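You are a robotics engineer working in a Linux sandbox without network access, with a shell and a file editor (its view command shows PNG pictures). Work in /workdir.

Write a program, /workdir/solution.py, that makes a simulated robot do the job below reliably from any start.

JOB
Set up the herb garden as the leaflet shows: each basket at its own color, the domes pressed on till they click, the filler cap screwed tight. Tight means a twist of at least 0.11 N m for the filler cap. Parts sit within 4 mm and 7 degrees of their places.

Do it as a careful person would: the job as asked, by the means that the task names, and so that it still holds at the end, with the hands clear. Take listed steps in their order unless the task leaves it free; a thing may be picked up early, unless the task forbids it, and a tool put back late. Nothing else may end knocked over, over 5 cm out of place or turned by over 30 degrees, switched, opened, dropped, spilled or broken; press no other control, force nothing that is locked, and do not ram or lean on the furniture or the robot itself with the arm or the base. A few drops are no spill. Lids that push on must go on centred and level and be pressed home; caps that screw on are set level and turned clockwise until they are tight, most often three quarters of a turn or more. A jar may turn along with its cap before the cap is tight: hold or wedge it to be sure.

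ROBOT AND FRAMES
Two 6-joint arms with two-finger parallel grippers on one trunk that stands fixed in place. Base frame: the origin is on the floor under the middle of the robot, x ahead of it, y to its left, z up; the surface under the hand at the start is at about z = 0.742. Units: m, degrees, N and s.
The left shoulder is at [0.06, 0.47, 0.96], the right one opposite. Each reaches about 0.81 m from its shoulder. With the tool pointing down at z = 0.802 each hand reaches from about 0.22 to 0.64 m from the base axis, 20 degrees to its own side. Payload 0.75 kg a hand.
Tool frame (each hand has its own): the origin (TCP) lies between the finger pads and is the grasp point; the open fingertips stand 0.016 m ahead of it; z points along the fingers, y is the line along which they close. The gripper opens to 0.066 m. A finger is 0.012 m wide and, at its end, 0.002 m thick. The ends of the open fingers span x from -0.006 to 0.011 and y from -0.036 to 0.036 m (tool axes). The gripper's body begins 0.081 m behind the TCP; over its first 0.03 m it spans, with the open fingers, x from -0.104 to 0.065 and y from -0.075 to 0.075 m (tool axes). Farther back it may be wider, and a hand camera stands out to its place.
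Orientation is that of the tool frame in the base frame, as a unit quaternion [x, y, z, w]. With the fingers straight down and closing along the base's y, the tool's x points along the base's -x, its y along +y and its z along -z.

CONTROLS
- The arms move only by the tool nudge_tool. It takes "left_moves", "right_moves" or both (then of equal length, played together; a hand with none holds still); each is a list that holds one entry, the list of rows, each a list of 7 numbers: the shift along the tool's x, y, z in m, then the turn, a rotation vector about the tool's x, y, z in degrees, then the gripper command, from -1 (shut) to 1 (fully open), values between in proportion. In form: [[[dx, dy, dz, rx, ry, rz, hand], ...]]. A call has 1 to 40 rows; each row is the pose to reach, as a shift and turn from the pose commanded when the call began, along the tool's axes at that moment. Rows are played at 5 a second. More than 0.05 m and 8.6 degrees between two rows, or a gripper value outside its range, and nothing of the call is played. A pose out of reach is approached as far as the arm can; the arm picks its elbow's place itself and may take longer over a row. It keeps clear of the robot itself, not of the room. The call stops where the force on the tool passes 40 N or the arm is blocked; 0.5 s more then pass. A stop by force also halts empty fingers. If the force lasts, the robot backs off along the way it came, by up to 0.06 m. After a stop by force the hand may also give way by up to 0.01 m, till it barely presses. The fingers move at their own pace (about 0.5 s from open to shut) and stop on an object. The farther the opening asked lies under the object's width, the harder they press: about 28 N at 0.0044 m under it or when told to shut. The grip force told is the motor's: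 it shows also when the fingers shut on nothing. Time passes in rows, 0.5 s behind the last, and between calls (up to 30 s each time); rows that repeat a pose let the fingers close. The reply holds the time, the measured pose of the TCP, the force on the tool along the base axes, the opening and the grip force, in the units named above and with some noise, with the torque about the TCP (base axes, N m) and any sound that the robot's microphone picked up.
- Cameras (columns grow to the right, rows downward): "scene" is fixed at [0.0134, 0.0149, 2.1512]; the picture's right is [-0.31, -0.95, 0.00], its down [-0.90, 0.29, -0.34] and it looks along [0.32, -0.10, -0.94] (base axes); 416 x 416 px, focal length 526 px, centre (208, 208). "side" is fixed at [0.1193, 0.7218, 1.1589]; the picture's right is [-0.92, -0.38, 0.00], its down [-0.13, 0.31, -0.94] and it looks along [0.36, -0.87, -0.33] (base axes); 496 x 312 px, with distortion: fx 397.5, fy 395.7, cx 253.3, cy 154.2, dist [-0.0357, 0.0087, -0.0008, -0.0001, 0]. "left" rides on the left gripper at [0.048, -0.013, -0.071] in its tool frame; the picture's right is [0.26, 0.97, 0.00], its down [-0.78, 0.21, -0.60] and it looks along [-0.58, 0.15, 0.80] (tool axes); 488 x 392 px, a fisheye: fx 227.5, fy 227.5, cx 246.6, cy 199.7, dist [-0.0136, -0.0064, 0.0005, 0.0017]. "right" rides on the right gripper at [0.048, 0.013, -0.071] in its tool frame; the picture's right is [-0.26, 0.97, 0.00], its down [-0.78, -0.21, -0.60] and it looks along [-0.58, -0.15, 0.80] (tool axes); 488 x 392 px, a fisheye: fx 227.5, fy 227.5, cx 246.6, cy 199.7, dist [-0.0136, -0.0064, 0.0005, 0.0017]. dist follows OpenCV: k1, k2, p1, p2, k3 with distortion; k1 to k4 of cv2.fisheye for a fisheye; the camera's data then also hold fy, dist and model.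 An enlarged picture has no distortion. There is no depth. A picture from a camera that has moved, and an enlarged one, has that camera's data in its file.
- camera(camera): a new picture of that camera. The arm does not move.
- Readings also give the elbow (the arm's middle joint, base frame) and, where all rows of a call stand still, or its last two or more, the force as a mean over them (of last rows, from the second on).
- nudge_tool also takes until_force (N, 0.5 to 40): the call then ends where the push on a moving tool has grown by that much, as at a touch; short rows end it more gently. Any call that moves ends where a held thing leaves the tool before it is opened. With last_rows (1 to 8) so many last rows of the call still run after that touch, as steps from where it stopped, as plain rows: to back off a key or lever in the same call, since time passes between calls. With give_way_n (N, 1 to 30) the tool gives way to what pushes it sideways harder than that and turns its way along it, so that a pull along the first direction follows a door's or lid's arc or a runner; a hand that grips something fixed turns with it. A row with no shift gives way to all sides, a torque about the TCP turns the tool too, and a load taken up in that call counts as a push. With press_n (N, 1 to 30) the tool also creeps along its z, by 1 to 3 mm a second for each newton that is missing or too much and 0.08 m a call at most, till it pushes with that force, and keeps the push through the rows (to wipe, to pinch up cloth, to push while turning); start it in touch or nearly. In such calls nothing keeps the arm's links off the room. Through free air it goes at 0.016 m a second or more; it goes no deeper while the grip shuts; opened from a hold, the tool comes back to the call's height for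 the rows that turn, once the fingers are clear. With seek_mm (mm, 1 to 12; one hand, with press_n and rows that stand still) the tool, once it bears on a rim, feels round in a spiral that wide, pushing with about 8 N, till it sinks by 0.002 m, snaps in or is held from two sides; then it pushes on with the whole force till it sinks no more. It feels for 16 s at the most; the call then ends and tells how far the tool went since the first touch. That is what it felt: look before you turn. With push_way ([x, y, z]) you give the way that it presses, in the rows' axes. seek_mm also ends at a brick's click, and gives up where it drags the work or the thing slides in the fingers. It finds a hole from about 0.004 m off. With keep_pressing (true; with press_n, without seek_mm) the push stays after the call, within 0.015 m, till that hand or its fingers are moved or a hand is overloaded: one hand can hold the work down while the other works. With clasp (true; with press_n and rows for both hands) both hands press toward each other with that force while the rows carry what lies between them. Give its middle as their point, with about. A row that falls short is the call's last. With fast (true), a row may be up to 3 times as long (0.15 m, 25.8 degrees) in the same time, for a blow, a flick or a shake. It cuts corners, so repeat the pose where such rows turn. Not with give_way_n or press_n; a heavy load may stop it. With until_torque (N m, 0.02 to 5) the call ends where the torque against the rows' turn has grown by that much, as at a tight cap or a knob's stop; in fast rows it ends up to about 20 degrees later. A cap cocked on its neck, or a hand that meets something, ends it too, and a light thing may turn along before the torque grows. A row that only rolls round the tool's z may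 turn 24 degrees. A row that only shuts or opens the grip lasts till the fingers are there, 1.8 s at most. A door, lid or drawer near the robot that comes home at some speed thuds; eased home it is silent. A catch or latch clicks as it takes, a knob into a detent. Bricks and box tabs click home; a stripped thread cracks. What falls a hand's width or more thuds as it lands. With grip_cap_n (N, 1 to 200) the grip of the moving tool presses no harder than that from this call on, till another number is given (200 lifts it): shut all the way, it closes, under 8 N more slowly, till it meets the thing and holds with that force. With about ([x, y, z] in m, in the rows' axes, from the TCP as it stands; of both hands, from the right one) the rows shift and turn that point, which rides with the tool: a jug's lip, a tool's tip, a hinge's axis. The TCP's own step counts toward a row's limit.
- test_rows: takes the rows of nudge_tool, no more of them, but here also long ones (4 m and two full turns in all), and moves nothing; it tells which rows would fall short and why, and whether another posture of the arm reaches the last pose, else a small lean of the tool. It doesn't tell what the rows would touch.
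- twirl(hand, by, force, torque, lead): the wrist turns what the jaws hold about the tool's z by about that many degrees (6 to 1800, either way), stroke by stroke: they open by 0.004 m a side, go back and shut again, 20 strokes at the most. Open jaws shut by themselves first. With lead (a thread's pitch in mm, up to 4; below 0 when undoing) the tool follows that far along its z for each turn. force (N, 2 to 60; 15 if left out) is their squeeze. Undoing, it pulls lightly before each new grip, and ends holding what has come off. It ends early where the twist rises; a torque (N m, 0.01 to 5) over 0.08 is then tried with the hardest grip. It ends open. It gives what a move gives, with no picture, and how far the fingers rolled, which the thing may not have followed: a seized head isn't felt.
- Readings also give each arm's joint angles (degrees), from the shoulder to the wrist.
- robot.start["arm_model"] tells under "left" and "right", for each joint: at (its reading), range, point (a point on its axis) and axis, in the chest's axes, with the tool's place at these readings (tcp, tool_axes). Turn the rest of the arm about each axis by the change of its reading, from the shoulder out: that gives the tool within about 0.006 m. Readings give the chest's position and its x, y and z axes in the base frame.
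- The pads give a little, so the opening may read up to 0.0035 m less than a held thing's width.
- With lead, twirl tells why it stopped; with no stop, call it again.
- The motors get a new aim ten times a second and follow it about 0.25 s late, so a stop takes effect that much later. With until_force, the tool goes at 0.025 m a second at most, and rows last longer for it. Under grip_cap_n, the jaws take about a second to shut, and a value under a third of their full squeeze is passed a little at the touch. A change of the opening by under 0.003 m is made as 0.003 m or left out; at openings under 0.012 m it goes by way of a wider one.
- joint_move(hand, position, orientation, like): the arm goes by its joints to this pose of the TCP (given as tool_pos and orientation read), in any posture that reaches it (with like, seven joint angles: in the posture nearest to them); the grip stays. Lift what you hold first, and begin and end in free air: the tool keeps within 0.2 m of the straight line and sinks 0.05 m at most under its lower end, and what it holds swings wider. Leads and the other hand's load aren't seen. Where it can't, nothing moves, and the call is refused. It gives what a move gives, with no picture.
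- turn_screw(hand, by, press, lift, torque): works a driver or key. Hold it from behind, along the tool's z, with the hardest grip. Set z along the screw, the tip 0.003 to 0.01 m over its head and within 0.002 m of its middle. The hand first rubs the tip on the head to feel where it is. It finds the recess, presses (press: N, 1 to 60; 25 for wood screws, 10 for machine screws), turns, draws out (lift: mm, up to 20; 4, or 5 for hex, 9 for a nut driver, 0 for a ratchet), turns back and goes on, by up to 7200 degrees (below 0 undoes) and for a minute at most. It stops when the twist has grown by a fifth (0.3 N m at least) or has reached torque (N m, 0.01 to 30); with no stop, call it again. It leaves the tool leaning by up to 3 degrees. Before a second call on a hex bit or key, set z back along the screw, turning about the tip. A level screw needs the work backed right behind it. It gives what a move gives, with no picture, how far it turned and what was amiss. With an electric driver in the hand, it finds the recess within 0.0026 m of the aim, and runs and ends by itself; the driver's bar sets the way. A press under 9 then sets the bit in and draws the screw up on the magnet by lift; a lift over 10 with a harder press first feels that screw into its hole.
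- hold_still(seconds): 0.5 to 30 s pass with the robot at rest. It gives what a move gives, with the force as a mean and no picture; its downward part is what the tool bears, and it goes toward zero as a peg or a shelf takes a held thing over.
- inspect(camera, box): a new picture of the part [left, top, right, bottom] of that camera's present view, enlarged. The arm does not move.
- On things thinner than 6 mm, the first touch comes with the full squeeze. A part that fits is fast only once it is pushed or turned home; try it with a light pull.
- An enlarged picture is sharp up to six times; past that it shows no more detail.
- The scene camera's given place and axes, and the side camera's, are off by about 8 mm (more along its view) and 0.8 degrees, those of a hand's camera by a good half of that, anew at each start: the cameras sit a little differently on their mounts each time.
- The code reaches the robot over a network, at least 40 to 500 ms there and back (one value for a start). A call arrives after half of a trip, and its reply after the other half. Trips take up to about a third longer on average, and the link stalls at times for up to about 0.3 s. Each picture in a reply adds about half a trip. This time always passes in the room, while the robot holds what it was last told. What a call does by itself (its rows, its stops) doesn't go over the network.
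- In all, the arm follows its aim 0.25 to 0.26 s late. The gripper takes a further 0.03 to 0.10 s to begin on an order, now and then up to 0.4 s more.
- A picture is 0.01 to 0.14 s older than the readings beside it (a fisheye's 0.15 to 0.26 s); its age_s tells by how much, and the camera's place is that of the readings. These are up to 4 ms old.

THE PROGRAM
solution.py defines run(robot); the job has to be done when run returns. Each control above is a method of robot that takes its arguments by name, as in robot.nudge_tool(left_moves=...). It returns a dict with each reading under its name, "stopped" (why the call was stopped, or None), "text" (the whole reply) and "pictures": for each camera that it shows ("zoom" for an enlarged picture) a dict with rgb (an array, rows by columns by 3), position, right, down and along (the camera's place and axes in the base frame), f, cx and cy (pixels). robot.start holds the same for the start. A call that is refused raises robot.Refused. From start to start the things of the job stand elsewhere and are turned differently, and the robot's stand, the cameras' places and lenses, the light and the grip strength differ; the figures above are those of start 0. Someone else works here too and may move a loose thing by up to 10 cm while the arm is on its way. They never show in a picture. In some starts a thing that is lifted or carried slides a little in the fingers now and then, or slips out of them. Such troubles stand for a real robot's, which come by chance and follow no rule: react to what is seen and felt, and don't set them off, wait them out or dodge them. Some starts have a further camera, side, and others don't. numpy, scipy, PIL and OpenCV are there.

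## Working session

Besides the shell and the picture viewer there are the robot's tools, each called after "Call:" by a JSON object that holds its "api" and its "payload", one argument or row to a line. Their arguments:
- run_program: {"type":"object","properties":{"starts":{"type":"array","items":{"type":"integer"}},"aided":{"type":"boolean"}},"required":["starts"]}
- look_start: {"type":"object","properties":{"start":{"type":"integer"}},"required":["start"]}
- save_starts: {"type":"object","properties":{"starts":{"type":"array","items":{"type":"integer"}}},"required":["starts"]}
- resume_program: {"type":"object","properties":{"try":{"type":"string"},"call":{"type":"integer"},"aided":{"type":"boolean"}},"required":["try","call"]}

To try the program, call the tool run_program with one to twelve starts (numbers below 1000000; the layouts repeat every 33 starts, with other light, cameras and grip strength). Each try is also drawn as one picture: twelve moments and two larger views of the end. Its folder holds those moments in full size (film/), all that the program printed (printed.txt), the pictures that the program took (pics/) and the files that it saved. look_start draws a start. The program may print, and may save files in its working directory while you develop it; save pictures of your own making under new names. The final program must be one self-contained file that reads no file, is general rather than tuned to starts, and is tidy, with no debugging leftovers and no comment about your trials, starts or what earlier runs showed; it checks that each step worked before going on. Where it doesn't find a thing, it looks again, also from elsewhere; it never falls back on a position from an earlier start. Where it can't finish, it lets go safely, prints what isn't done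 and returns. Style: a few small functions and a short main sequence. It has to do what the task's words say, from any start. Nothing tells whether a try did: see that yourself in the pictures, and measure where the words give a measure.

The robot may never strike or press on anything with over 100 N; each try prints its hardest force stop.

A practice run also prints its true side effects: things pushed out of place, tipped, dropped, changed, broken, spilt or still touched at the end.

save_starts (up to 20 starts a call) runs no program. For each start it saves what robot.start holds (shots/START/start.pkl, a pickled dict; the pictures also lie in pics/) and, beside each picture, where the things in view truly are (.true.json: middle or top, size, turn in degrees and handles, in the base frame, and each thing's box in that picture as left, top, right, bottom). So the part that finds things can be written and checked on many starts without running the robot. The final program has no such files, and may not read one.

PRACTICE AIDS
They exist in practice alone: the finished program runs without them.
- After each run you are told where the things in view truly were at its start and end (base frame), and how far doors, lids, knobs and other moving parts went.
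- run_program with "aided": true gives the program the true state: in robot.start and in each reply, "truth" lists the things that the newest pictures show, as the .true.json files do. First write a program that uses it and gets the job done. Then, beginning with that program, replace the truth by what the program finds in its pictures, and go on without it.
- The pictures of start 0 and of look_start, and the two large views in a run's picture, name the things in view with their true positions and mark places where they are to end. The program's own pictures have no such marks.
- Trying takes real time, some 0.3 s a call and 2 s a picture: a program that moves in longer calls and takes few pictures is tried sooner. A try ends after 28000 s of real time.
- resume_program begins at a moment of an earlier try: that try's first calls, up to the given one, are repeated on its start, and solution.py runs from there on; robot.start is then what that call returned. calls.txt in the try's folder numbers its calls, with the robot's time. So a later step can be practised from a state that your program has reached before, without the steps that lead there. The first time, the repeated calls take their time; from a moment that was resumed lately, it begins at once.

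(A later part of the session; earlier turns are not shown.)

View /workdir/runs/034_start75/film.png

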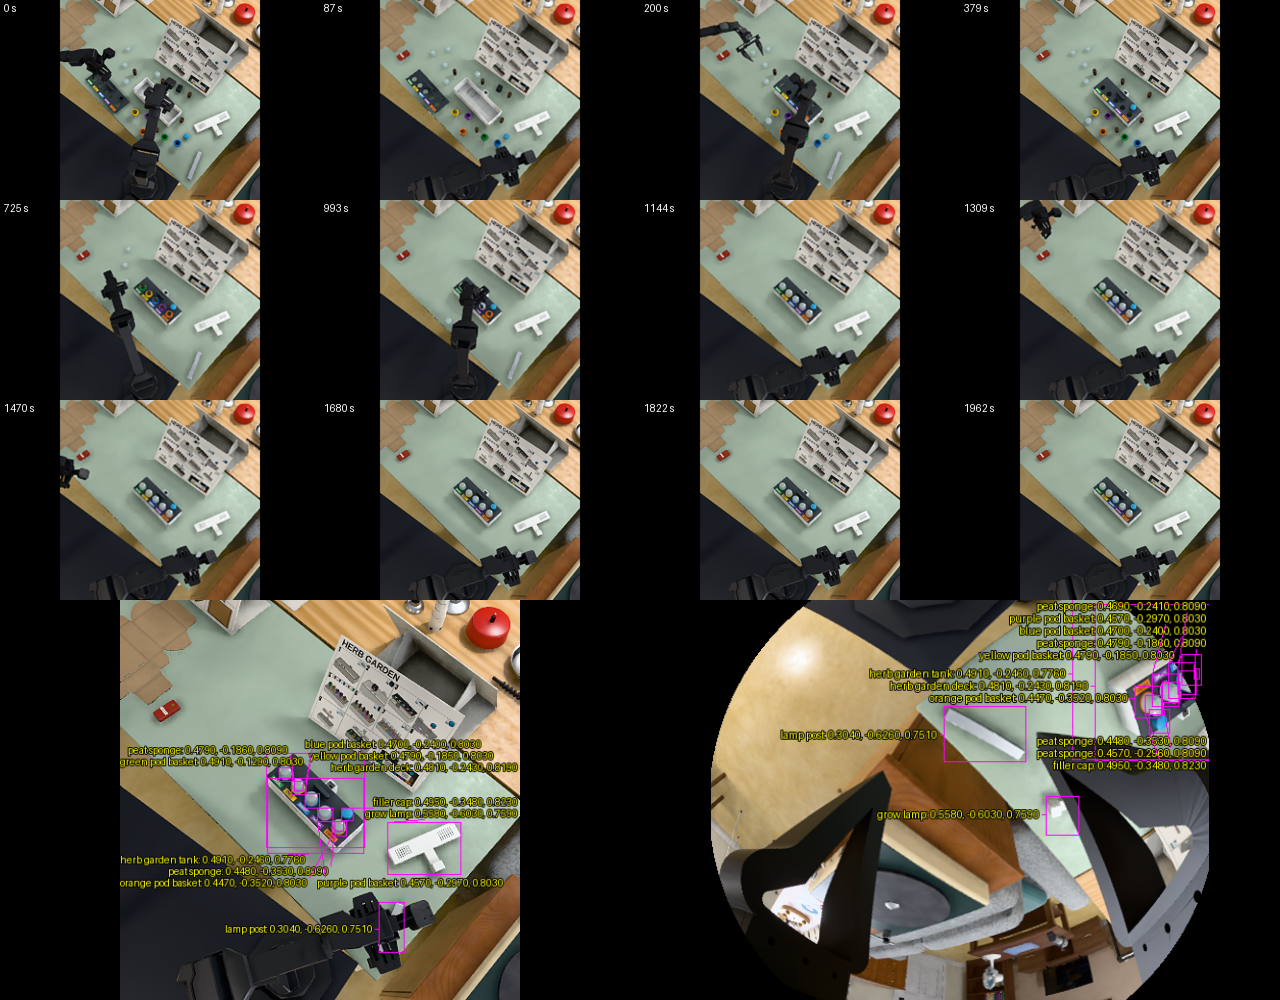

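```bash
cd /workdir; cat src/k_plan.py src/m_handle.py src/y_main.py
```

```text
# ---------------------------------------------------------------- choosing grips and ways

def strain(arm, tools):
    """How awkward these tool poses are for the arm; infinite where it cannot work there."""
    waist, shoulder, elbow, forearm, wrist, roll = np.moveaxis(arm.aim(tools), -1, 0) / DEG
    able = ((np.abs(waist) < 120) & (shoulder < 69.7) & (elbow > 25) & (elbow < 165) & (np.abs(forearm) < 140)
            & (wrist > 18) & (wrist < 120) & (np.abs(roll) < 163))
    cost = ((np.maximum(60 - elbow, 0) / 12) ** 2 + (np.maximum(40 - wrist, 0) / 15) ** 2
            + (np.maximum(shoulder - 63, 0) / 3) ** 2 + (forearm / 100) ** 2 + (roll / 200) ** 2)
    return np.where(able, cost, np.inf)


def hold_costs(bench, tools, rise):
    """Cost for each arm of working at these tool poses and of rising from them."""
    tilt = np.arccos(np.clip(-tools[..., 2, 2], -1, 1)) / DEG
    sight = np.arccos(np.clip(-tools[..., 2, :3] @ (-0.58, 0, 0.8), -1, 1)) / DEG
    cost = 6 * np.tanh((tilt / 50) ** 2) + (np.maximum(sight - 65, 0) / 12) ** 2
    return np.array([cost + (strain(arm, tools) + strain(arm, raised(tools, rise))) / 2 for arm in bench.arms])


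def options(bench, part, T, rise, grips=None, obstacles=()):
    """Tool poses, by grip and turn, for the part at the pose T, and their costs for each arm."""
    grips = grips or part.kind.grips
    tools = T @ part.kind.alike @ np.array([grip.T for grip in grips])[:, None]
    costs, things = hold_costs(bench, tools, rise), bench.things(part) + list(obstacles)
    for i, grip in enumerate(grips):
        able = np.isfinite(costs[:, i]).any(0)
        if able.any():
            room = bench.hand_room(tools[i, able], grip.width + SPARE, things)
            costs[:, i, able] += np.where(room > -4 * MM, 4 * np.exp(-room.clip(-4 * MM) / (3 * MM)), np.inf)
            costs[:, i] += grip.cost + part.tried.count(grip)
    return tools, costs


def cheapest(costs):
    return np.unravel_index(costs.argmin(), costs.shape)


def stopovers(bench, part):
    """Poses where the part could be put down for a new grip: on the table, the deck also on the tank's rim."""
    inside = cv2.erode(bench.top * ~bench.clutter, np.ones((21, 21)))
    poses = [T @ part.kind.rests[0] for T in turns(1 if part.kind.round else 16)]
    places = np.array([pose((x, y, 0)) for x in np.arange(0.24, 0.62, 0.025) for y in np.arange(-0.5, 0.45, 0.025)])
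    poses = (places[:, None] @ poses).reshape(-1, 4, 4)
    poses = list(bench.table.T @ poses[covers(inside, spread_out(poses, 0.8 * part.kind.shape.dots[::13])).all(1)])
    if part is bench.deck:
        poses += [bench.tank.T @ pose((x * MM, 0, RIM * MM), turn * DEG * Z)
                  for x in range(-105, 106, 15) for turn in (-30, -15, 0, 15, 30) if abs(x) > 15]
    return np.array(poses)


def overhang(part):
    """How far a part has to be drawn out from under the robot's base plate before it can be lifted."""
    return max(BASE_PLATE.corners()[:, 0].max() + 0.012 - apply(part.T, part.kind.shape.corners())[:, 0].min(), 0)


def plan(bench, part, goal):
    """Arm, grip and the tool's pose on the part for taking it, and a stopover if that grip cannot bring it to its goal."""
    tools, taking = options(bench, part, part.T, 0.03)
    taking = np.maximum(taking, hold_costs(bench, pose(overhang(part) * X) @ tools, 0.03))
    leaving = options(bench, part, goal, part.kind.depth + 0.01)[1].min(2)
    costs, stop = taking + leaving[..., None], None
    if costs.min() > 9:
        poses = stopovers(bench, part)
        holds = part.kind.alike[::3 if part.kind.round else 1] @ np.array([grip.T for grip in part.kind.grips])[:, None]
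        between = np.array([hold_costs(bench, poses[:, None] @ hold, 0.03).min(2) for hold in holds]).transpose(2, 1, 0)
        rough = (taking.min(2) + between).min((1, 2)) + (between + leaving).min((1, 2))
        free = (poses[i] for i in np.argsort(rough) if rough[i] + 5 < costs.min() and has_room(bench, part, poses[i]))
        for T in islice(free, 12 if part.kind.round else 60):
            between = options(bench, part, T, 0.03)[1].min(2)
            total = taking + between[..., None] + (between + leaving).min() + 5
            if total.min() < costs.min():
                costs, stop = total, T
    if np.isinf(costs.min()):
        part.missed.append(part.T)
        raise Trouble('no grip reaches both the part and its place')
    arm, grip, turn = cheapest(costs)
    return bench.arms[arm], part.kind.grips[grip], inv(part.T) @ tools[grip, turn], stop


def free_place(bench, arm):
    """A pose on the table at which the arm can put down what it holds, within easy reach."""
    part, index = arm.load, bench.arms.index(arm)
    poses = stopovers(bench, part)
    costs = hold_costs(bench, poses[:, None] @ part.kind.alike @ arm.hold.T, 0.03)[index].min(1)
    costs += 50 * np.maximum(np.linalg.norm((poses - arm.foot)[:, :2, 3], axis=1) - 0.45, 0)
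    for T in poses[np.argsort(costs)[:np.isfinite(costs).sum()]]:
        if has_room(bench, part, T) and np.isfinite(options(bench, part, T, 0.03, arm.holds())[1][index].min()):
            return T
    raise Trouble('there is no place to put it down')


def has_room(bench, part, T):
    shape, things = part.kind.shape, bench.things(part) + [(BASE_PLATE, pose(-0.05 * Z))]
    if T[2, 3] > bench.table.T[2, 3] + 0.05:
        return True
    return all(min(other.distance(apply(inv(U) @ T, shape.dots)).min(), shape.distance(apply(inv(T) @ U, other.dots)).min())
               > 0.012 for other, U in things)


def way_room(bench, arm, path):
    tools, things = np.array([arm.reached(q) for q in path]), bench.things(arm.load)
    room = bench.hand_room(tools, max(arm.width, arm.opening), things)
    if arm.load:
        room = np.minimum(room, bench.room(spread_out(tools @ arm.load.local, arm.load.kind.shape.dots), things).min(1))
    return room


def finely(path):
    """A path of joint readings in small steps, without its first point."""
    return np.vstack([np.linspace(a, b, int(np.abs(a - b).max() / (2 * DEG) + 1.999))[1:] for a, b in zip(path, path[1:])])


def travel(bench, arm, goal):
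    """Takes the tool through free air to a pose: up, across and down, and slowly where room is short."""
    start, best = arm.tool.T, (np.inf, None)
    for height, span in product((0, 0.03, 0.06, 0.1, 0.15, 0.2), (0.588, 0.5, 0.42)):
        up, down = [arm.ascent(T, max(start[2, 3], goal[2, 3]) + height - T[2, 3], span) for T in (start, goal)]
        path = finely(np.vstack([up, down[::-1]]))
        if len(path) == 0:
            return
        room, places = way_room(bench, arm, np.vstack([up[0], path])), np.array([arm.reached(q) for q in path])
        ends = [gap + 0.5 * np.linalg.norm((places - T)[:, :2, 3], axis=1) - 2 * MM
                for gap, T in ((room[0], start), (room[-1], goal))]
        lack = (np.minimum(np.min(ends, 0), 0.025) - room[1:]).max() + 4 * max(min(room[0], room[-1], 3 * MM) - room.min(), 0)
        best = min(best, (lack, path), key=itemgetter(0))
        if lack < 0:
            break
    if best[0] > 0.02:
        raise Trouble('there is no free way')
    arm.follow(best[1], 1 if best[0] < 0 else 0.4)


def parked(arm):
    return np.linalg.norm((arm.tool.T - arm.home)[:3, 3]) < 0.03


def call_up(bench, arm):
    """Clears the way for this arm."""
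    for other in bench.arms:
        if other is not arm and not parked(other):
            travel(bench, other, other.home)


# ---------------------------------------------------------------- taking and placing

class Seat:
    """Where a part belongs: a place on a holder, give or take some mm. The part is let go so far above it,
    and maybe fastened."""

    def __init__(self, holder, place, within=3.5, above=0, fasten=None):
        self.holder, self.local, self.fasten = holder, pose(np.array(place) * MM), fasten
        self.within, self.above = within * MM, above * MM

    @property
    def T(self):
        return self.holder.T @ self.local

    def holds(self, part):
        T = max(inv(self.T) @ part.T @ part.kind.alike, key=np.trace)
        gap = apply(T, part.kind.middle) - part.kind.middle
        angle = np.linalg.norm(rotvec(T)[:2 if part.kind.round else 3])
        return (part.parent is self.holder and max(np.hypot(*gap[:2]), angle * 33 * MM) < self.within
                and gap[2] < self.within - MM + min(self.above, 2 * MM))

    def settle(self, part):
        """Takes it that the part lies level in its seat, within its play."""
        sideways = part.kind.play / MM / 1.5
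        info = np.linalg.inv(spread((sideways, sideways, 0.5), (0.2, 0.2, 1e3 if part.kind.round else 2)))
        step = twist(max(inv(part.T) @ self.T @ part.kind.alike, key=np.trace))
        part.belief.update(part.slope_in(self.holder), info, info @ step)


def misfit(part, T):
    """How far the part's feet are beside and above their places at the pose T."""
    gaps = apply(part.T, part.kind.feet) - apply(T, part.kind.feet)
    return np.hypot(*gaps.T[:2]).max(), gaps[:, 2].max()


def reach_for(bench, arm, part, hold, width):
    """Brings the open fingers to both sides of a part."""
    def miss():
        return np.abs(apply(inv(arm.tool.T) @ part.T @ hold, TIP) - TIP).max()
    call_up(bench, arm)
    arm.opening = min(width + 3 * SPARE, OPEN)
    travel(bench, arm, arm.above(part.T @ hold, 0.05))
    if not look(bench, arm, part):
        part.missed.append(part.T)
        raise Trouble('it is not where it was')
    arm.opening = min(width + SPARE, OPEN)
    arm.line(raised(part.T @ hold, 0.025))
    for allowed in (1.8, 1.8, 2.5, 3.5):
        arm.line(part.T @ hold, push=0)
        if not look(bench, arm, part) or miss() > 11 * MM:
            break
        if miss() < allowed * MM:
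            return
    raise Trouble('it is not between the fingers')


def take(bench, arm, part, grip, hold):
    part.slide(1.5, 1)
    part.tried.append(grip)
    reach_for(bench, arm, part, hold, grip.width)
    arm.grip(0, part.kind.squeeze)
    if abs(arm.width - grip.width) > 7 * MM:
        raise Trouble('the fingers did not close on it')
    arm.load, arm.hold = part, grip
    part.attach(arm.tool, 1.5, 3)
    if overhang(part):
        arm.line(pose((overhang(part), 0, 4 * MM)) @ arm.tool.T, push=0)
    arm.rise(0.04)
    watch(bench, arm)


def watch(bench, arm):
    """Looks at the garden and at the part in the hand, which may have slid; returns what is seen."""
    if not arm.holding:
        raise Trouble('it slipped out of the hand')
    arm.load.loosen(arm.load.jolt() / 50)
    bench.tank.slide(0.3, 0.1)
    seen, helper = look(bench, arm, arm.load, *garden(bench)), bench.other(arm)
    if helper.gaze:
        seen += seen_in(bench, helper.camera.zoom(*helper.gaze), garden(bench) + [arm.load])
    return set(seen)


def can_hold(bench, arm, poses, spare=0):
    """Whether the hand can have its load at these poses, however that has turned in the fingers, with so many
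    degrees and mm to spare."""
    part, tools = arm.load, poses @ inv(arm.load.local)
    turn = min(np.linalg.norm(rotvec(T)) for T in part.local @ part.kind.alike @ arm.hold.T)
    return (turn < 35 * DEG and within_limits(arm.aim(tools), spare * DEG).all()
            and bench.hand_room(tools, arm.width, bench.things(part)).min() > (spare - 6) * MM)


def lower(bench, arm, poses, push=None):
    """Takes the held part through these poses and tells how far it ends from the last one."""
    if not can_hold(bench, arm, poses):
        raise Trouble('it has shifted too far in the fingers')
    for T in poses @ inv(arm.load.local):
        arm.line(T, push)
    if arm.load not in watch(bench, arm) and arm.load not in watch(bench, arm):
        raise Trouble('it does not show in the hand')
    return misfit(arm.load, poses[-1])


def bring(bench, arm, seat):
    """Carries the part over its seat, turned the way that suits the arm best."""
    part = arm.load
    costs = options(bench, part, seat.T, part.kind.depth + 0.01, [arm.hold])[1][bench.arms.index(arm), 0]
    nominal = inv(part.kind.alike[costs.argmin()] @ arm.hold.T)
    part.attach(arm.tool, 1, 1.5, arm.tool.T @ max(part.local @ part.kind.alike, key=lambda T: (T * nominal).sum()))
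    travel(bench, arm, arm.above(seat.T @ inv(part.local), part.kind.depth + 0.025))
    if not watch(bench, arm) > {part} or part.kind.play < MM:
        call_helper(bench, arm, seat)
        if not watch(bench, arm) > {part}:
            raise Trouble('it or its place does not show')


def call_helper(bench, arm, seat):
    kind, helper = arm.load.kind, bench.other(arm)
    if not helper.gaze:
        look_on(bench, helper, apply(seat.T, kind.feet.mean(0) + (kind.depth + 0.01) * Z), 0.1)


def swoop(kind, way):
    """Poses from the seat by which a part comes in, leaning, along a way: its low edge catches and guides it."""
    foot, tilt = kind.feet.mean(0), cross(Z, way * kind.lean)
    marks = ((-2.5, 8, 1), (-2.5, 1.2, 1), (3, 0, 1), (3, -3, 0.5)) if tilt.any() else ((0, 4, 0),)
    return np.array([pose(foot + along * MM * way + max(kind.depth + height * MM, -MM) * Z, share * tilt) @ pose(-foot)
                     for along, height, share in marks + ((0, -6, 0),)])


def ways_in(bench, arm, seat):
    """The swoops that the arm can make, the easy ones first, and the way straight down, over and over."""
    kind = arm.load.kind
    out = unit(apply(inv(seat.T), arm.foot[:3, 3]) * (-1, -1, 0))
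    swoops = [swoop(kind, apply(T, out if kind.round else -np.sign(out))) for T in turns(4)]
    swoops.sort(key=lambda poses: np.floor(strain(arm, seat.T @ poses @ inv(arm.load.local)).max() / 3))
    while True:
        yield from (poses for poses in swoops if can_hold(bench, arm, seat.T @ poses, 2))
        yield swoop(kind, 0 * X)


def enter(bench, arm, seat):
    """Lines the part up just over its seat and tries whether it goes in: from each side, in the end also round about."""
    kind = arm.load.kind
    for k, poses in zip(range(14), ways_in(bench, arm, seat)):
        poses = pose(0.2 * kind.play * max(k - 4, 0) * rot(2.4 * k * Z) @ X) @ poses
        for _ in range(3):
            if lower(bench, arm, seat.T @ poses[:1])[0] < kind.play:
                break
        if lower(bench, arm, seat.T @ poses[1:], 0)[1] < 2.7 * MM:
            return
        arm.rise(7 * MM)
        call_helper(bench, arm, seat)
    raise Trouble('it does not go in')


def sink(bench, arm, seat):
    """Lowers the part home, pushing harder where it sticks."""
    for push in (0, 1, 2, 3, 5, 8, 12, None):
        above = misfit(arm.load, seat.T)[1]
        if above < seat.above + 2 * MM:
            return
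        if push is None:
            raise Trouble('it does not go down')
        lower(bench, arm, raised(seat.T, max(above - 25 * arm.load.kind.play, seat.above))[None], push)


def release(bench, arm, holder, fall=0):
    """Lets go, draws the hand back and tells whether the part is seen where it was put."""
    part, arm.load = arm.load, None
    part.attach(holder, (1.5, 1.5, 3), 3, raised(part.T, -fall))
    arm.grip(arm.width + SPARE)
    arm.rise(0.04)
    return part in look(bench, arm, *garden(bench), part)


def set_down(bench, arm, T):
    """Puts the held part on the table at the pose T."""
    part = arm.load
    tools, costs = options(bench, part, T, 0.03, arm.holds())
    tool = tools[cheapest(costs[bench.arms.index(arm)])]
    travel(bench, arm, arm.above(tool, 0.03))
    watch(bench, arm)
    arm.line(raised(tool, apply(T, part.kind.middle)[2] - apply(tool @ part.local, part.kind.middle)[2] - MM), push=0)
    release(bench, arm, bench.table)


def move(bench, part, seat):
    """Brings a part to its seat, or first to another place on the table where one grip will not do."""
    arm, grip, hold, stopover = plan(bench, part, seat.T)
    take(bench, arm, part, grip, hold)
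    if stopover is not None:
        return set_down(bench, arm, stopover)
    bring(bench, arm, seat)
    enter(bench, arm, seat)
    sink(bench, arm, seat)
    if not (release(bench, arm, seat.holder, seat.above) and seat.holds(part)):
        raise Trouble('it does not show in its place')


def hemmed_in(bench, part):
    """Whether a part will be much harder to reach once the garden before it has grown."""
    grown = [(Shape(box(-150, 150, -55, 55, 0, 100)), bench.tank.T)]
    now, later = (options(bench, part, part.T, 0.03, obstacles=things)[1].min() for things in ([], grown))
    return later > max(now + 3, 12)


def fetch(bench, part):
    """Moves a part to a free place on the table."""
    tools, costs = options(bench, part, part.T, 0.03)
    a, g, k = cheapest(costs)
    take(bench, bench.arms[a], part, part.kind.grips[g], inv(part.T) @ tools[g, k])
    set_down(bench, bench.arms[a], free_place(bench, bench.arms[a]))
    return True


def free_hands(bench):
    """Puts down what the hands still hold and lifts them clear."""
    for arm in bench.arms:
        if arm.load and not arm.holding:
            arm.load.lose()
            arm.load = None
        if not arm.load and arm.opening == 0:
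            arm.grip(arm.width + SPARE)
        if not parked(arm):
            arm.rise(0.03, plumb=arm.load.kind.depth if arm.load else 0)
            arm.reset()
        if arm.load:
            set_down(bench, arm, free_place(bench, arm))


def find_again(bench, part, seat=None):
    """Looks for a part in its seat and on the table."""
    if seat and part.parent is seat.holder and shows(bench, part):
        return
    part.lose()
    find_garden(bench)
    bench.find(bench.overview(), [part])
    if part.located and part.toppled:
        part.lose()  # which end is which shows only from near
    elif seat and not part.located:
        part.attach(seat.holder, (1.5, 1.5, 3), 3, seat.T)
        if not shows(bench, part):
            part.lose()
    sweep(bench, [part])


# ---------------------------------------------------------------- the job

def left_to_right(parts):
    return sorted(parts, key=lambda part: -part.T[1, 3])


def steps(bench):
    """Each part with its seat, in the leaflet's order."""
    yield bench.pump, Seat(bench.tank, (*CRADLE, FLOOR))
    on_tank = bench.deck, Seat(bench.tank, (0, 0, RIM - LIP))
    yield on_tank
    yield bench.cap, Seat(bench.deck, (*NECK, NECK_TOP - 3), fasten=screw)
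    yield on_tank  # the screwing may have shifted it
    for colour, hole in zip(label_colours(bench), HOLES):
        yield bench.baskets[colour], Seat(bench.deck, (*hole, DECK_TOP - FLANGE))
    baskets = left_to_right(bench.baskets.values())
    for sponge, basket in zip(left_to_right(bench.sponges), baskets):
        yield sponge, Seat(basket, (0, 0, 3), above=9)
    for dome, basket in zip(left_to_right(bench.domes), baskets):
        yield dome, Seat(basket, (0, 0, 39), above=2, fasten=press)
    yield bench.post, Seat(bench.tank, (*SOCKET, SOCKET_FLOOR + 80), within=5)
    yield bench.lamp, Seat(bench.post, (0, -LAMP_SOCKET[1], 80 - LAMP.depth / MM), within=8)


def install(bench, part, seat):
    if not seat.holds(part):
        move(bench, part, seat)
    if not seat.holds(part):
        return False
    if seat.fasten:
        seat.fasten(bench, part, seat)
    elif not seat.above:
        seat.settle(part)
    return True


def attempt(work, bench, part, *seat):
    """Repeats a piece of work till it is done. After a trouble it frees the hands and finds the part again."""
    bench.link.clicks, troubled = 0, False
    for _ in range(9):
        try:
            if troubled:
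                free_hands(bench)
                find_again(bench, part, *seat)
                troubled = False
            if work(bench, part, *seat):
                return
        except Trouble as trouble:
            print(f'{part.name}: {trouble}')
            troubled = True
    raise Trouble(f'the {part.name} could not be fitted')


def withdraw(bench):
    """Takes the hands away. What they cannot put down is let go in the end."""
    for count in range(4):
        try:
            free_hands(bench)
            return call_up(bench, None)
        except Trouble as trouble:
            print(f'withdrawing: {trouble}')
        for arm in bench.arms:
            arm.load = None if count else arm.load


def run(robot):
    bench = Bench(robot)
    done = {bench.leaflet, bench.tank}
    try:
        look_around(bench)
        for part in bench.known(*done, bench.pump, bench.deck):
            if hemmed_in(bench, part):
                attempt(fetch, bench, part)
        for part, seat in steps(bench):
            done.discard(part)
            attempt(install, bench, part, seat)
            done.add(part)
    except Trouble as trouble:
        print(f'Stopped, as {trouble}. Not done:', ', '.join(part.name for part in bench.parts if part not in done))
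    withdraw(bench)
```

```bash
cd /workdir; cat src/j_bench.py src/l_look.py src/h_map.py; grep -n "FOUND" runs/034_start75/dev.txt | cut -c1-160 | head -30
```

```text
# ---------------------------------------------------------------- the work place

BASKETS = ('blue', 'green', 'orange', 'purple', 'yellow')


class Bench:
    """The arms, the cameras and all that is known of the things on the table."""

    def __init__(self, robot):
        self.link, self.belief = link, belief = Link(robot), Belief()
        self.table = Frame(belief, None, pose(0.742 * Z), spread((0, 0, 8), (0.1, 0.1, 0)))
        self.scene = Camera(link, 'scene', belief, None, View(robot.start['pictures']['scene'], None).given,
                            spread((6, 6, 12), 0.6))
        self.arms = [Arm(link, name, belief) for name in ('left', 'right')]
        self.parts, self.top, self.clutter = [], np.zeros(CELLS, np.uint8), np.zeros(CELLS, bool)
        self.leaflet, self.tank = self.add('leaflet', LEAFLET, 'white'), self.add('tank', TANK, 'white')
        self.deck, self.lamp = self.add('deck', DECK, 'dark'), self.add('lamp', LAMP, 'white')
        self.post = self.add('post', POST, 'grey')
        self.baskets = {colour: self.add(colour + ' basket', BASKET, colour) for colour in BASKETS}
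        self.cap, self.pump = self.add('filler cap', CAP, 'blue'), self.add('pump', PUMP, 'dark')
        self.sponges = [self.add('sponge', SPONGE, 'brown') for _ in HOLES]
        self.domes = [self.add('dome', DOME, 'clear') for _ in HOLES]
        for arm in self.arms:
            view, fingers = View(robot.start['pictures'][arm.name], arm.camera), finger_shape(round(arm.width / MM))
            self.accept(Fit(view, arm.tool, lambda T: fingers.edges, inv(arm.mount), self.doubt(view, arm.tool)))

    def add(self, name, kind, colour):
        self.parts.append(Part(self.belief, name, kind, colour))
        return self.parts[-1]

    def other(self, arm):
        return self.arms[1 - self.arms.index(arm)]

    def known(self, *but):
        return [part for part in self.parts if part.located and part not in but]

    def squash(self, part):
        """How a soft part is pressed flat by the fingers that hold it."""
        for arm in self.arms:
            if arm.load is part and part.kind.soft:
                across, share = part.local[1, :3], np.clip(1 - (arm.width + 0.7 * MM) / arm.hold.width, 0, 0.25)
                return pose(turn=np.eye(3) - share * np.outer(across, across))
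        return pose()

    def edges(self, view, part, T):
        """The edge points of a part that can be seen when T is its pose in the camera."""
        shape, T = part.kind.shape, T @ self.squash(part)
        eye = np.linalg.inv(T)[:3, 3]
        edges = shape.seen_from(eye)
        edges = edges[view.shows(view.project(apply(T, edges[:, :3])))]
        screens = [(other.kind.shape, inv(other.T) @ view.T @ T, -0.3 * MM) for other in self.known(part)]
        screens += [(shape, pose(), -0.15 * MM), (view.camera.fingers, view.camera.local @ view.aim @ T, 0.8 * MM)]
        screens += [(gripper_shape(round(arm.width / MM)), inv(arm.tool.T) @ view.T @ T, MM)
                    for arm in self.arms if arm.camera is not view.camera]
        for screen, U, margin in screens:
            edges = edges[~screen.hides(apply(U, edges[:, :3]), apply(U, eye), margin)]
        return turned(self.squash(part), edges)

    def doubt(self, view, frame):
        """Covariance of a frame's pose in the camera."""
        H = frame.slope_in(view.camera)
        return H @ self.belief.cov @ H.T + spread(0.3, 0.2)

    def fit(self, view, part):
        return Fit(view, part, lambda T: self.edges(view, part, T), inv(view.T) @ part.T, self.doubt(view, part))

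    def accept(self, fit, least=0.55):
        if fit.share > least:
            step = twist(inv(fit.frame.T) @ fit.view.T @ fit.T)
            trust = np.linalg.inv(np.eye(6) + fit.info @ slack(fit.T, fit.middle))
            self.belief.update(fit.frame.slope_in(fit.view.camera), trust @ fit.info, trust @ (fit.pull + fit.info @ step))
        return fit.share > least

    def observe(self, view, part):
        """Follows a part in a picture. Where its outline fits poorly, it may have slid in the fingers or,
        which takes more to believe, been knocked."""
        fit, sure = self.fit(view, part), 0.6 if part.colour == 'clear' and part.parent is self.table else 0.71
        held = part.parent is view.camera.parent
        if fit.count > 25 and fit.share < (0.96 if held else 0.87):
            other = wide_fit(view, part, lambda T: self.edges(view, part, T), self.doubt(view, part) + part.jolt(), 10)
            margin = 0.03 + (0 if held else 3 * np.exp(-2 * max(other.merit, -3)))
            if other.count > 25 and other.share > sure and other.merit > fit.merit + margin:
                part.loosen(part.jolt())
                fit = other
        jump = np.linalg.norm(apply(view.T @ fit.T, fit.middle) - apply(part.T, fit.middle))
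        return self.accept(fit, min(0.55 + 0.05 * jump / MM, sure)) and fit.count >= 20

    def orient(self, view, parts):
        """Finds a group of parts all at once, where the group's pose in the camera is far from sure."""
        def edges_at(T):
            return np.vstack([turned(U, self.edges(view, part, T @ U)) for part, U in layout])
        layout, cov = [(part, inv(parts[0].T) @ part.T) for part in parts], self.belief.cov.copy()
        found = self.accept(wide_fit(view, parts[0], edges_at, self.doubt(view, parts[0]), 40), 0.6)
        self.belief.cov += 0.03 * (cov - self.belief.cov)
        return found

    def find(self, views, parts):
        """Looks for these parts all over the table, as far as the pictures of one camera show it."""
        def trial(score, T):
            part.attach(self.table, (4, 4, 0.1), (0.1, 0.1, 5), self.table.T @ T)
            fit = self.fit(max(views, key=lambda view: view.margin(apply(part.T, part.kind.shape.corners()))), part)
            return (fit.share > 0.5) * (score + fit.share - part.surprise()), score, T, fit
        chart, fits = TableMap(views, self.table, self.known()), []
        for part in parts:
            trials = [trial(*candidate) for candidate in chart.candidates(part, self.known(), self.clutter)[:6]]
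            worth, score, T, fit = max(trials, key=itemgetter(0), default=(0,) * 4)
            if trials and fit.share < 0.85 and not part.kind.round:
                trials += [trial(score - 0.15, pose(T[:3, 3]) @ U @ pose(turn=T[:3, :3])) for U in turns(18)]
                worth, score, T, fit = max(trials, key=itemgetter(0))
            part.put(None, pose(), spread(0, 0))
            if worth > 0.9:
                part.attach(self.table, 0, 0, fit.view.T @ fit.T)
                fits.append((fit, T))
        for fit, T in fits:
            fit.frame.attach(self.table, (100, 100, 0.1), (0.1, 0.1, 20), self.table.T @ T)
            self.accept(fit, 0)

    def overview(self):
        """Enlarged pictures of the whole table from the scene camera."""
        whole = self.scene.shoot()
        ground = whole.pixels([(x, y, 0.74) for x in np.linspace(0.25, 0.7, 5) for y in np.linspace(-0.6, 0.45, 10)])
        middles = np.unique(np.clip(np.round(4 * ground / whole.size), 1, 3), axis=0) * whole.size / 4
        return [self.scene.zoom(middle, whole.size[0] / 4) for middle in middles]

    def map_table(self, views):
        """Notes where things show that are not of the kit, and the rest of the table's top."""
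        chart = TableMap(views, self.table, self.known())
        self.clutter = chart.seen & ~chart.bare & ~ndimage.binary_dilation(chart.shadows(self.known()), iterations=5)
        self.top = chart.top * ~ndimage.binary_opening(self.clutter, np.ones((9, 9)))

    def room(self, points, things):
        """How far points are from the table, the robot's base plate and these shapes at their poses."""
        gaps = np.minimum(points[..., 2] - self.table.T[2, 3], BASE_PLATE.distance(points) - 0.005)
        low, high = points.reshape(-1, 3).min(0) - 0.03, points.reshape(-1, 3).max(0) + 0.03
        for shape, T in things:
            corners = apply(T, shape.corners())
            if (corners.max(0) > low).all() and (corners.min(0) < high).all():
                gaps = np.minimum(gaps, shape.distance(apply(inv(T), points)))
        return gaps

    def things(self, *but):
        return [(part.kind.shape, part.T) for part in self.known(*but) if part.parent not in but]

    def hand_room(self, tools, width, things):
        """Room around the gripper at these poses; more is asked for the farther from the fingertips."""
        dots = gripper_dots(width)
        return (self.room(spread_out(tools, dots), things) - 0.04 * (TIP[2] - dots[:, 2])).min(-1)


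def slack(T, middle):
    """What a single picture cannot tell of a part whose pose in the camera is T, about the middle of what it shows."""
    sight = apply(T, middle)
    far, A = np.linalg.norm(sight), carry(pose(middle, T[:3, :3].T @ rot(cross(Z, unit(sight)))))
    return A @ spread((0.1 + 0.4 * far, 0.1 + 0.4 * far, 2 * far + 6 * far ** 2), (1.2 * far, 1.2 * far, 0.2 * far)) @ A.T


def turned(T, edges):
    return np.column_stack([apply(T, edges[:, :3]), edges[:, 3:6] @ T[:3, :3].T, edges[:, 6:9] @ T[:3, :3].T, edges[:, 9]])


def spread_out(poses, points):
    return points @ poses[..., :3, :3].swapaxes(-1, -2) + poses[..., None, :3, 3]


# ---------------------------------------------------------------- looking around

def views(bench, arm, spots):
    """Pictures with a target before the fingers, from those spots that the arm can get to. A spot is the target,
    the heading from the way out from the shoulder, the tool's tilt and its distance."""
    if not any(other.load for other in bench.arms):
        call_up(bench, arm)
    for target, heading, tilt, distance in spots:
        out = target - arm.foot[:3, 3]
        T = pose(target, Z * (np.arctan2(out[1], out[0]) + arm.side * heading * DEG)) @ pose(turn=Y * (180 - tilt) * DEG)
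        T = arm.lifted(T @ pose(distance * np.array([0.2, 0, -1])), 0, 0.56)
        if within_limits(arm.aim(T), 3 * DEG) and bench.hand_room(T, OPEN, bench.things()) > 0.02:
            arm.opening = OPEN
            travel(bench, arm, T)
            yield arm.shoot()


def calibrate(bench, arm):
    """Learns the arm's errors from views of the parts in several postures."""
    parts, oriented = bench.known(bench.leaflet), False
    if not parts:
        raise Trouble('the scene camera does not show the parts')
    far = parts[0].T[:3, 3]
    near = np.array([0.38, 0.3 * arm.side, far[2]])
    for view in views(bench, arm, ((far, 0, 0, 0.24), (near, 0, 0, 0.2), (near, 70, -15, 0.16), (far, 50, 20, 0.2),
                                   (far, -30, 25, 0.18))):
        oriented = oriented or bench.orient(view, parts)
        for part in bench.known():
            if oriented and np.linalg.norm((part.T - view.T)[:3, 3]) < 0.42:
                bench.observe(view, part)
    if not oriented:
        raise Trouble(f'the {arm.name} camera does not show the parts')


def nearest_arm(bench, point):
    return min(bench.arms, key=lambda arm: np.linalg.norm(point - arm.foot[:3, 3]))


def table_views(bench, hints):
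    """Pictures from the hands' cameras: of these points first, then of the whole table."""
    for point in hints:
        yield from views(bench, nearest_arm(bench, point), [(point, 0, 20, 0.08), (point, 0, 35, 0.16)])
    places = ((0.3, 0.58), (0.55, 0.55), (0.6, 0.25), (0.45, 0.05), (0.24, 0.15), (0.26, 0.35))
    for posture, arm in product(((0, -10, 0.24), (60, -25, 0.16)), bench.arms[::-1]):
        yield from views(bench, arm, [(np.array([x, y * arm.side, bench.table.T[2, 3]]), *posture) for x, y in places])


def sweep(bench, parts):
    """Looks over the table till all of these parts are found."""
    pictures = table_views(bench, [part.lost_at for part in parts if part.lost_at is not None])
    while (missing := [part for part in parts if not part.located]) and (view := next(pictures, None)):
        bench.find([view], missing)
    for part in missing:
        part.lost_at = None
    if missing:
        raise Trouble('no camera shows the ' + ' or the '.join(part.name for part in missing))


def look_around(bench):
    for arm in bench.arms:
        arm.reset()
        arm.rise(max(1.03 - arm.tool.T[2, 3], 0.01))
    call_up(bench, None)
    overview = bench.overview()
    bench.find(overview, bench.parts)
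    for arm in bench.arms:
        calibrate(bench, arm)
    call_up(bench, None)
    bench.find(overview, [part for part in bench.parts if not part.located])
    sweep(bench, [part for part in bench.parts if part is not bench.leaflet])
    bench.map_table(overview)


def seen_in(bench, view, parts):
    return [part for part in dict.fromkeys(parts) if bench.observe(view, part)]


def look(bench, arm, *parts):
    """Takes a picture with the hand's camera; returns those of the parts that it finds there."""
    return seen_in(bench, arm.shoot(), parts)


def look_on(bench, arm, target, radius):
    """Sets the free hand to watch a place from the side."""
    for view in islice(views(bench, arm, [(target, heading, 60, 0.32) for heading in (-45, -25, 0)]), 1):
        arm.gaze = view.around(target, radius)


def garden(bench):
    """The tank and all that is built on it."""
    parts = [bench.tank]
    for holder in parts:
        parts += [part for part in bench.parts if part.parent is holder]
    return parts


def from_above(bench, part, radius):
    """An enlarged picture of what lies around the part, with both arms out of the way."""
    call_up(bench, None)
    return bench.scene.zoom(*bench.scene.shoot().around(part.middle, radius))


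def find_garden(bench):
    """Makes sure of where the garden stands; it may have been pushed."""
    view, parts = from_above(bench, bench.tank, 0.3), garden(bench)
    if not seen_in(bench, view, [part for part in parts if part in (bench.tank, bench.deck)]):
        bench.tank.slide(50, 15)
        if not bench.orient(view, parts):
            raise Trouble('the tank does not show')


def shows(bench, part):
    """Looks at a part of the garden from several sides and tells whether it is there."""
    spots = [(part.middle, heading, 35, 0.09) for heading in (-35, 0, 35)]
    seen = [part in seen_in(bench, view, garden(bench)) for view in views(bench, nearest_arm(bench, part.middle), spots)]
    return 2 * sum(seen) > len(seen)


def label_colours(bench):
    """The colours of the deck's labels, hole by hole."""
    def hue(logs):
        return unit(logs - logs.mean(-1, keepdims=True))
    view = from_above(bench, bench.deck, 0.2)
    bench.observe(view, bench.deck)
    spots = np.array([[(x + u, v, DECK_TOP) for u in range(-18, 19, 2) for v in range(-49, -39)] for x, _ in HOLES])
    labels = hue(np.log(view.sample(view.pixels(apply(bench.deck.T, spots * MM))).mean(1) + 8))
    baskets = hue(np.array([(COLOURS[name][0], 0, COLOURS[name][1]) for name in bench.baskets]))
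    return [list(bench.baskets)[k] for k in linear_sum_assignment(labels @ baskets.T, maximize=True)[1]]


# ---------------------------------------------------------------- finding things by colour

# Red and blue against green, and brightness, as logarithms against the table's colour: means, then spreads.
COLOURS = {'table': (0, 0, -0.05, 0.025, 0.022, 0.35), 'white': (0.09, 0.085, 0.1, 0.028, 0.028, 0.35),
           'grey': (0.075, 0.12, -0.15, 0.045, 0.045, 0.28), 'clear': (-0.018, 0.068, 0.1, 0.025, 0.024, 0.25),
           'dark': (-0.04, 0.16, -1.2, 0.11, 0.1, 0.35), 'brown': (0.41, -0.3, -1.2, 0.12, 0.2, 0.4),
           'green': (-1.2, -0.65, -0.6, 0.4, 0.22, 0.5), 'yellow': (0.28, -1.4, -0.2, 0.08, 0.4, 0.5),
           'blue': (-1.0, 0.45, -0.5, 0.35, 0.15, 0.5), 'purple': (0.87, 1.15, -1.5, 0.3, 0.35, 0.7),
           'orange': (0.76, -1.15, -0.6, 0.14, 0.35, 0.5), 'shade': (-0.07, -0.03, -0.8, 0.08, 0.06, 0.25)}
CELL, CORNER, CELLS = 2 * MM, np.array([0.1, -0.85]), np.array([500, 800])
BASE_PLATE = Shape(box(-200, 180, -620, 620, 773, 835))


def colours_of(rgb, table):
    """For each colour's name, the pixels that may have that colour."""
    light = np.log(rgb + 8) - np.log(table + 8)
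    values = np.stack([light[..., 0] - light[..., 1], light[..., 2] - light[..., 1], light[..., 1]], -1)
    costs = np.array([(((values - c[:3]) / c[3:]) ** 2).sum(-1) for c in np.float32(list(COLOURS.values()))])
    return {name: (cost < costs.min(0) + 3) & (cost <= costs[0]) & (cost < 14) for name, cost in zip(COLOURS, costs)}


def covers(region, points):
    cells = np.clip(np.int32((points[..., :2] - CORNER) / CELL), 0, CELLS - 1)
    return region[cells[..., 0], cells[..., 1]] > 0


def hull(region):
    """The convex outline round the large pieces of a region, filled."""
    region = cv2.morphologyEx(np.uint8(region), cv2.MORPH_OPEN, np.ones((7, 7)))
    pieces = cv2.findContours(region, cv2.RETR_EXTERNAL, cv2.CHAIN_APPROX_SIMPLE)[0]
    pieces = [piece for piece in pieces if cv2.contourArea(piece) >= 0.15 * max(map(cv2.contourArea, pieces))]
    return cv2.fillConvexPoly(0 * region, cv2.convexHull(np.vstack(pieces)), 1) if pieces else region


class TableMap:
    """Pictures of one camera, thrown onto the table's plane and sorted by colour. top is what surely is
    the table's top; ground takes in its shaded borders too."""

    def __init__(self, views, table, parts):
        self.table, self.eye, camera = table, apply(inv(table.T), views[0].T[:3, 3]), views[0].camera
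        flat = CORNER + CELL * np.indices(CELLS).transpose(1, 2, 0)
        points = apply(table.T, np.dstack([flat, 0 * flat[..., 0]]))
        rgb, self.seen = np.zeros(points.shape, np.float32), np.zeros(CELLS, bool)
        for view in views:
            pixels = view.pixels(points)
            shown = view.shows(pixels, 1)
            rgb[shown], self.seen = view.sample(pixels)[shown], self.seen | shown
        if camera.parent:
            local = apply(inv(camera.parent.T), points[self.seen])
            self.seen[self.seen] = ~camera.fingers.hides(local, camera.local[:3, 3], 1.5 * MM)
        self.seen &= ~self.shadow(BASE_PLATE, inv(table.T))
        rgb = cv2.GaussianBlur(rgb, (0, 0), 0.8)
        middle = self.seen & (np.abs(flat - (0.47, 0)) < (0.2, 0.45)).all(2) & ~self.shadows(parts)
        top = middle & (rgb[..., 1] >= np.percentile(rgb[middle, 1], 30))
        for _ in range(2):
            self.colours = colours_of(rgb, np.median(rgb[top] / rgb[top, 1:2], 0) * np.median(rgb[top, 1]))
            top = self.colours['table'] & middle
        self.bare = self.seen & (self.colours['table'] | self.colours['shade'])
        self.top = hull(self.seen & self.colours['table'])
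        self.ground = hull(self.top | self.bare & cv2.dilate(self.top, np.ones((51, 51))))

    def cells(self, points):
        """Where points above the table appear in the map."""
        scale = self.eye[2] / np.maximum(self.eye[2] - points[..., 2:], 0.02)
        return (self.eye[:2] + scale * (points[..., :2] - self.eye[:2]) - CORNER) / CELL

    def shadow(self, shape, T, low=(0, 0), size=CELLS):
        mask = np.zeros(size, np.uint8)
        for solid in shape.solids:
            corners = (self.cells(apply(T, solid.corners)) - low)[:, ::-1]
            cv2.fillConvexPoly(mask, cv2.convexHull(np.int32(8 * corners)), 1, shift=3)
        return mask > 0

    def shadows(self, parts):
        return np.any([self.shadow(part.kind.shape, inv(self.table.T) @ part.T) for part in parts], 0)

    def match(self, shape, T, marks, reach):
        """How well the part's shadow fits the marks near the pose T, and the pose where it fits best."""
        cells = self.cells(apply(T, shape.corners()))
        low, size = np.int32(cells.min(0)) - 4, np.int32(np.ptp(cells, axis=0)) + 10
        inside = np.float32(self.shadow(shape, T, low, size))
        ring = cv2.dilate(inside, np.ones((7, 7))) - inside
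        window = cv2.warpAffine(marks, np.float32([[1, 0, reach - low[1]], [0, 1, reach - low[0]]]),
                                tuple(size[::-1] + 2 * reach))
        scores = (cv2.matchTemplate(window, inside / inside.sum(), cv2.TM_CCORR)
                  - cv2.matchTemplate(np.maximum(window, 0), ring / ring.sum(), cv2.TM_CCORR))
        step = np.array(np.unravel_index(scores.argmax(), scores.shape)) - reach
        return scores.max(), pose(np.r_[step * CELL, 0]) @ T

    def candidates(self, part, others, clutter):
        """Scores and poses on the table at which the part may be, the best first. Once lost, it may have toppled,
        but it is none of the clutter that lay there before."""
        lost = part.lost_at is not None
        free = (self.seen & ~(clutter & lost) & ~self.shadows(others)) * cv2.dilate(self.ground, np.ones((15, 15)))
        free, own = cv2.erode(free, np.ones((3, 3))), self.colours[part.colour]
        marks = np.float32(free * np.select([own, self.bare], [1, -0.2 if part.colour == 'clear' else -0.7], -0.2))
        blobs = cv2.morphologyEx(free * own, cv2.MORPH_CLOSE, np.ones((3, 3)))
        _, _, stats, middles = cv2.connectedComponentsWithStats(cv2.morphologyEx(blobs, cv2.MORPH_OPEN, np.ones((3, 3))))
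        shape, rests, found = part.kind.shape, part.kind.rests[:None if lost else 1], []
        area = self.shadow(shape, pose((0.45, 0, 0)) @ rests[0]).sum()
        for stat, middle in zip(stats[1:], middles[1:]):
            if 0.25 * area < stat[4] < 10 * area:
                reach = int(max(stat[2:4]) / 3 + 4)
                for rest in rests:
                    upright = part.kind.round and abs(rest[2, 2]) > 0.9
                    tries = [self.match(shape, self.centred(shape, T @ rest, middle[::-1]), marks, reach)
                             for T in turns(1 if upright else 48)]
                    for i, (score, T) in enumerate(tries):
                        if score >= max(0.15, tries[i - 1][0], tries[(i + 1) % len(tries)][0]):
                            found.append(self.match(shape, T, marks, reach))
        found = [(score, T) for score, T in found if covers(self.ground, apply(T, part.kind.middle))
                 and (part.kind is not LEAFLET or T[0, 1] > 0.5)]  # a leaflet faces its reader
        return sorted(found, key=lambda pair: -pair[0])

    def centred(self, shape, T, cell):
        for _ in range(4):
            cells = self.cells(apply(T, shape.corners()))
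            T = pose(np.r_[0.9 * CELL * (cell - (cells.max(0) + cells.min(0)) / 2), 0]) @ T
        return T
1496: 667 1232 p263 FOUND post table [0.9  0.42 0.75] [ 0.  1. -0.]
1573: 753 1383 p314 FOUND post table [0.93 0.35 0.75] [0. 1. 0.]
```

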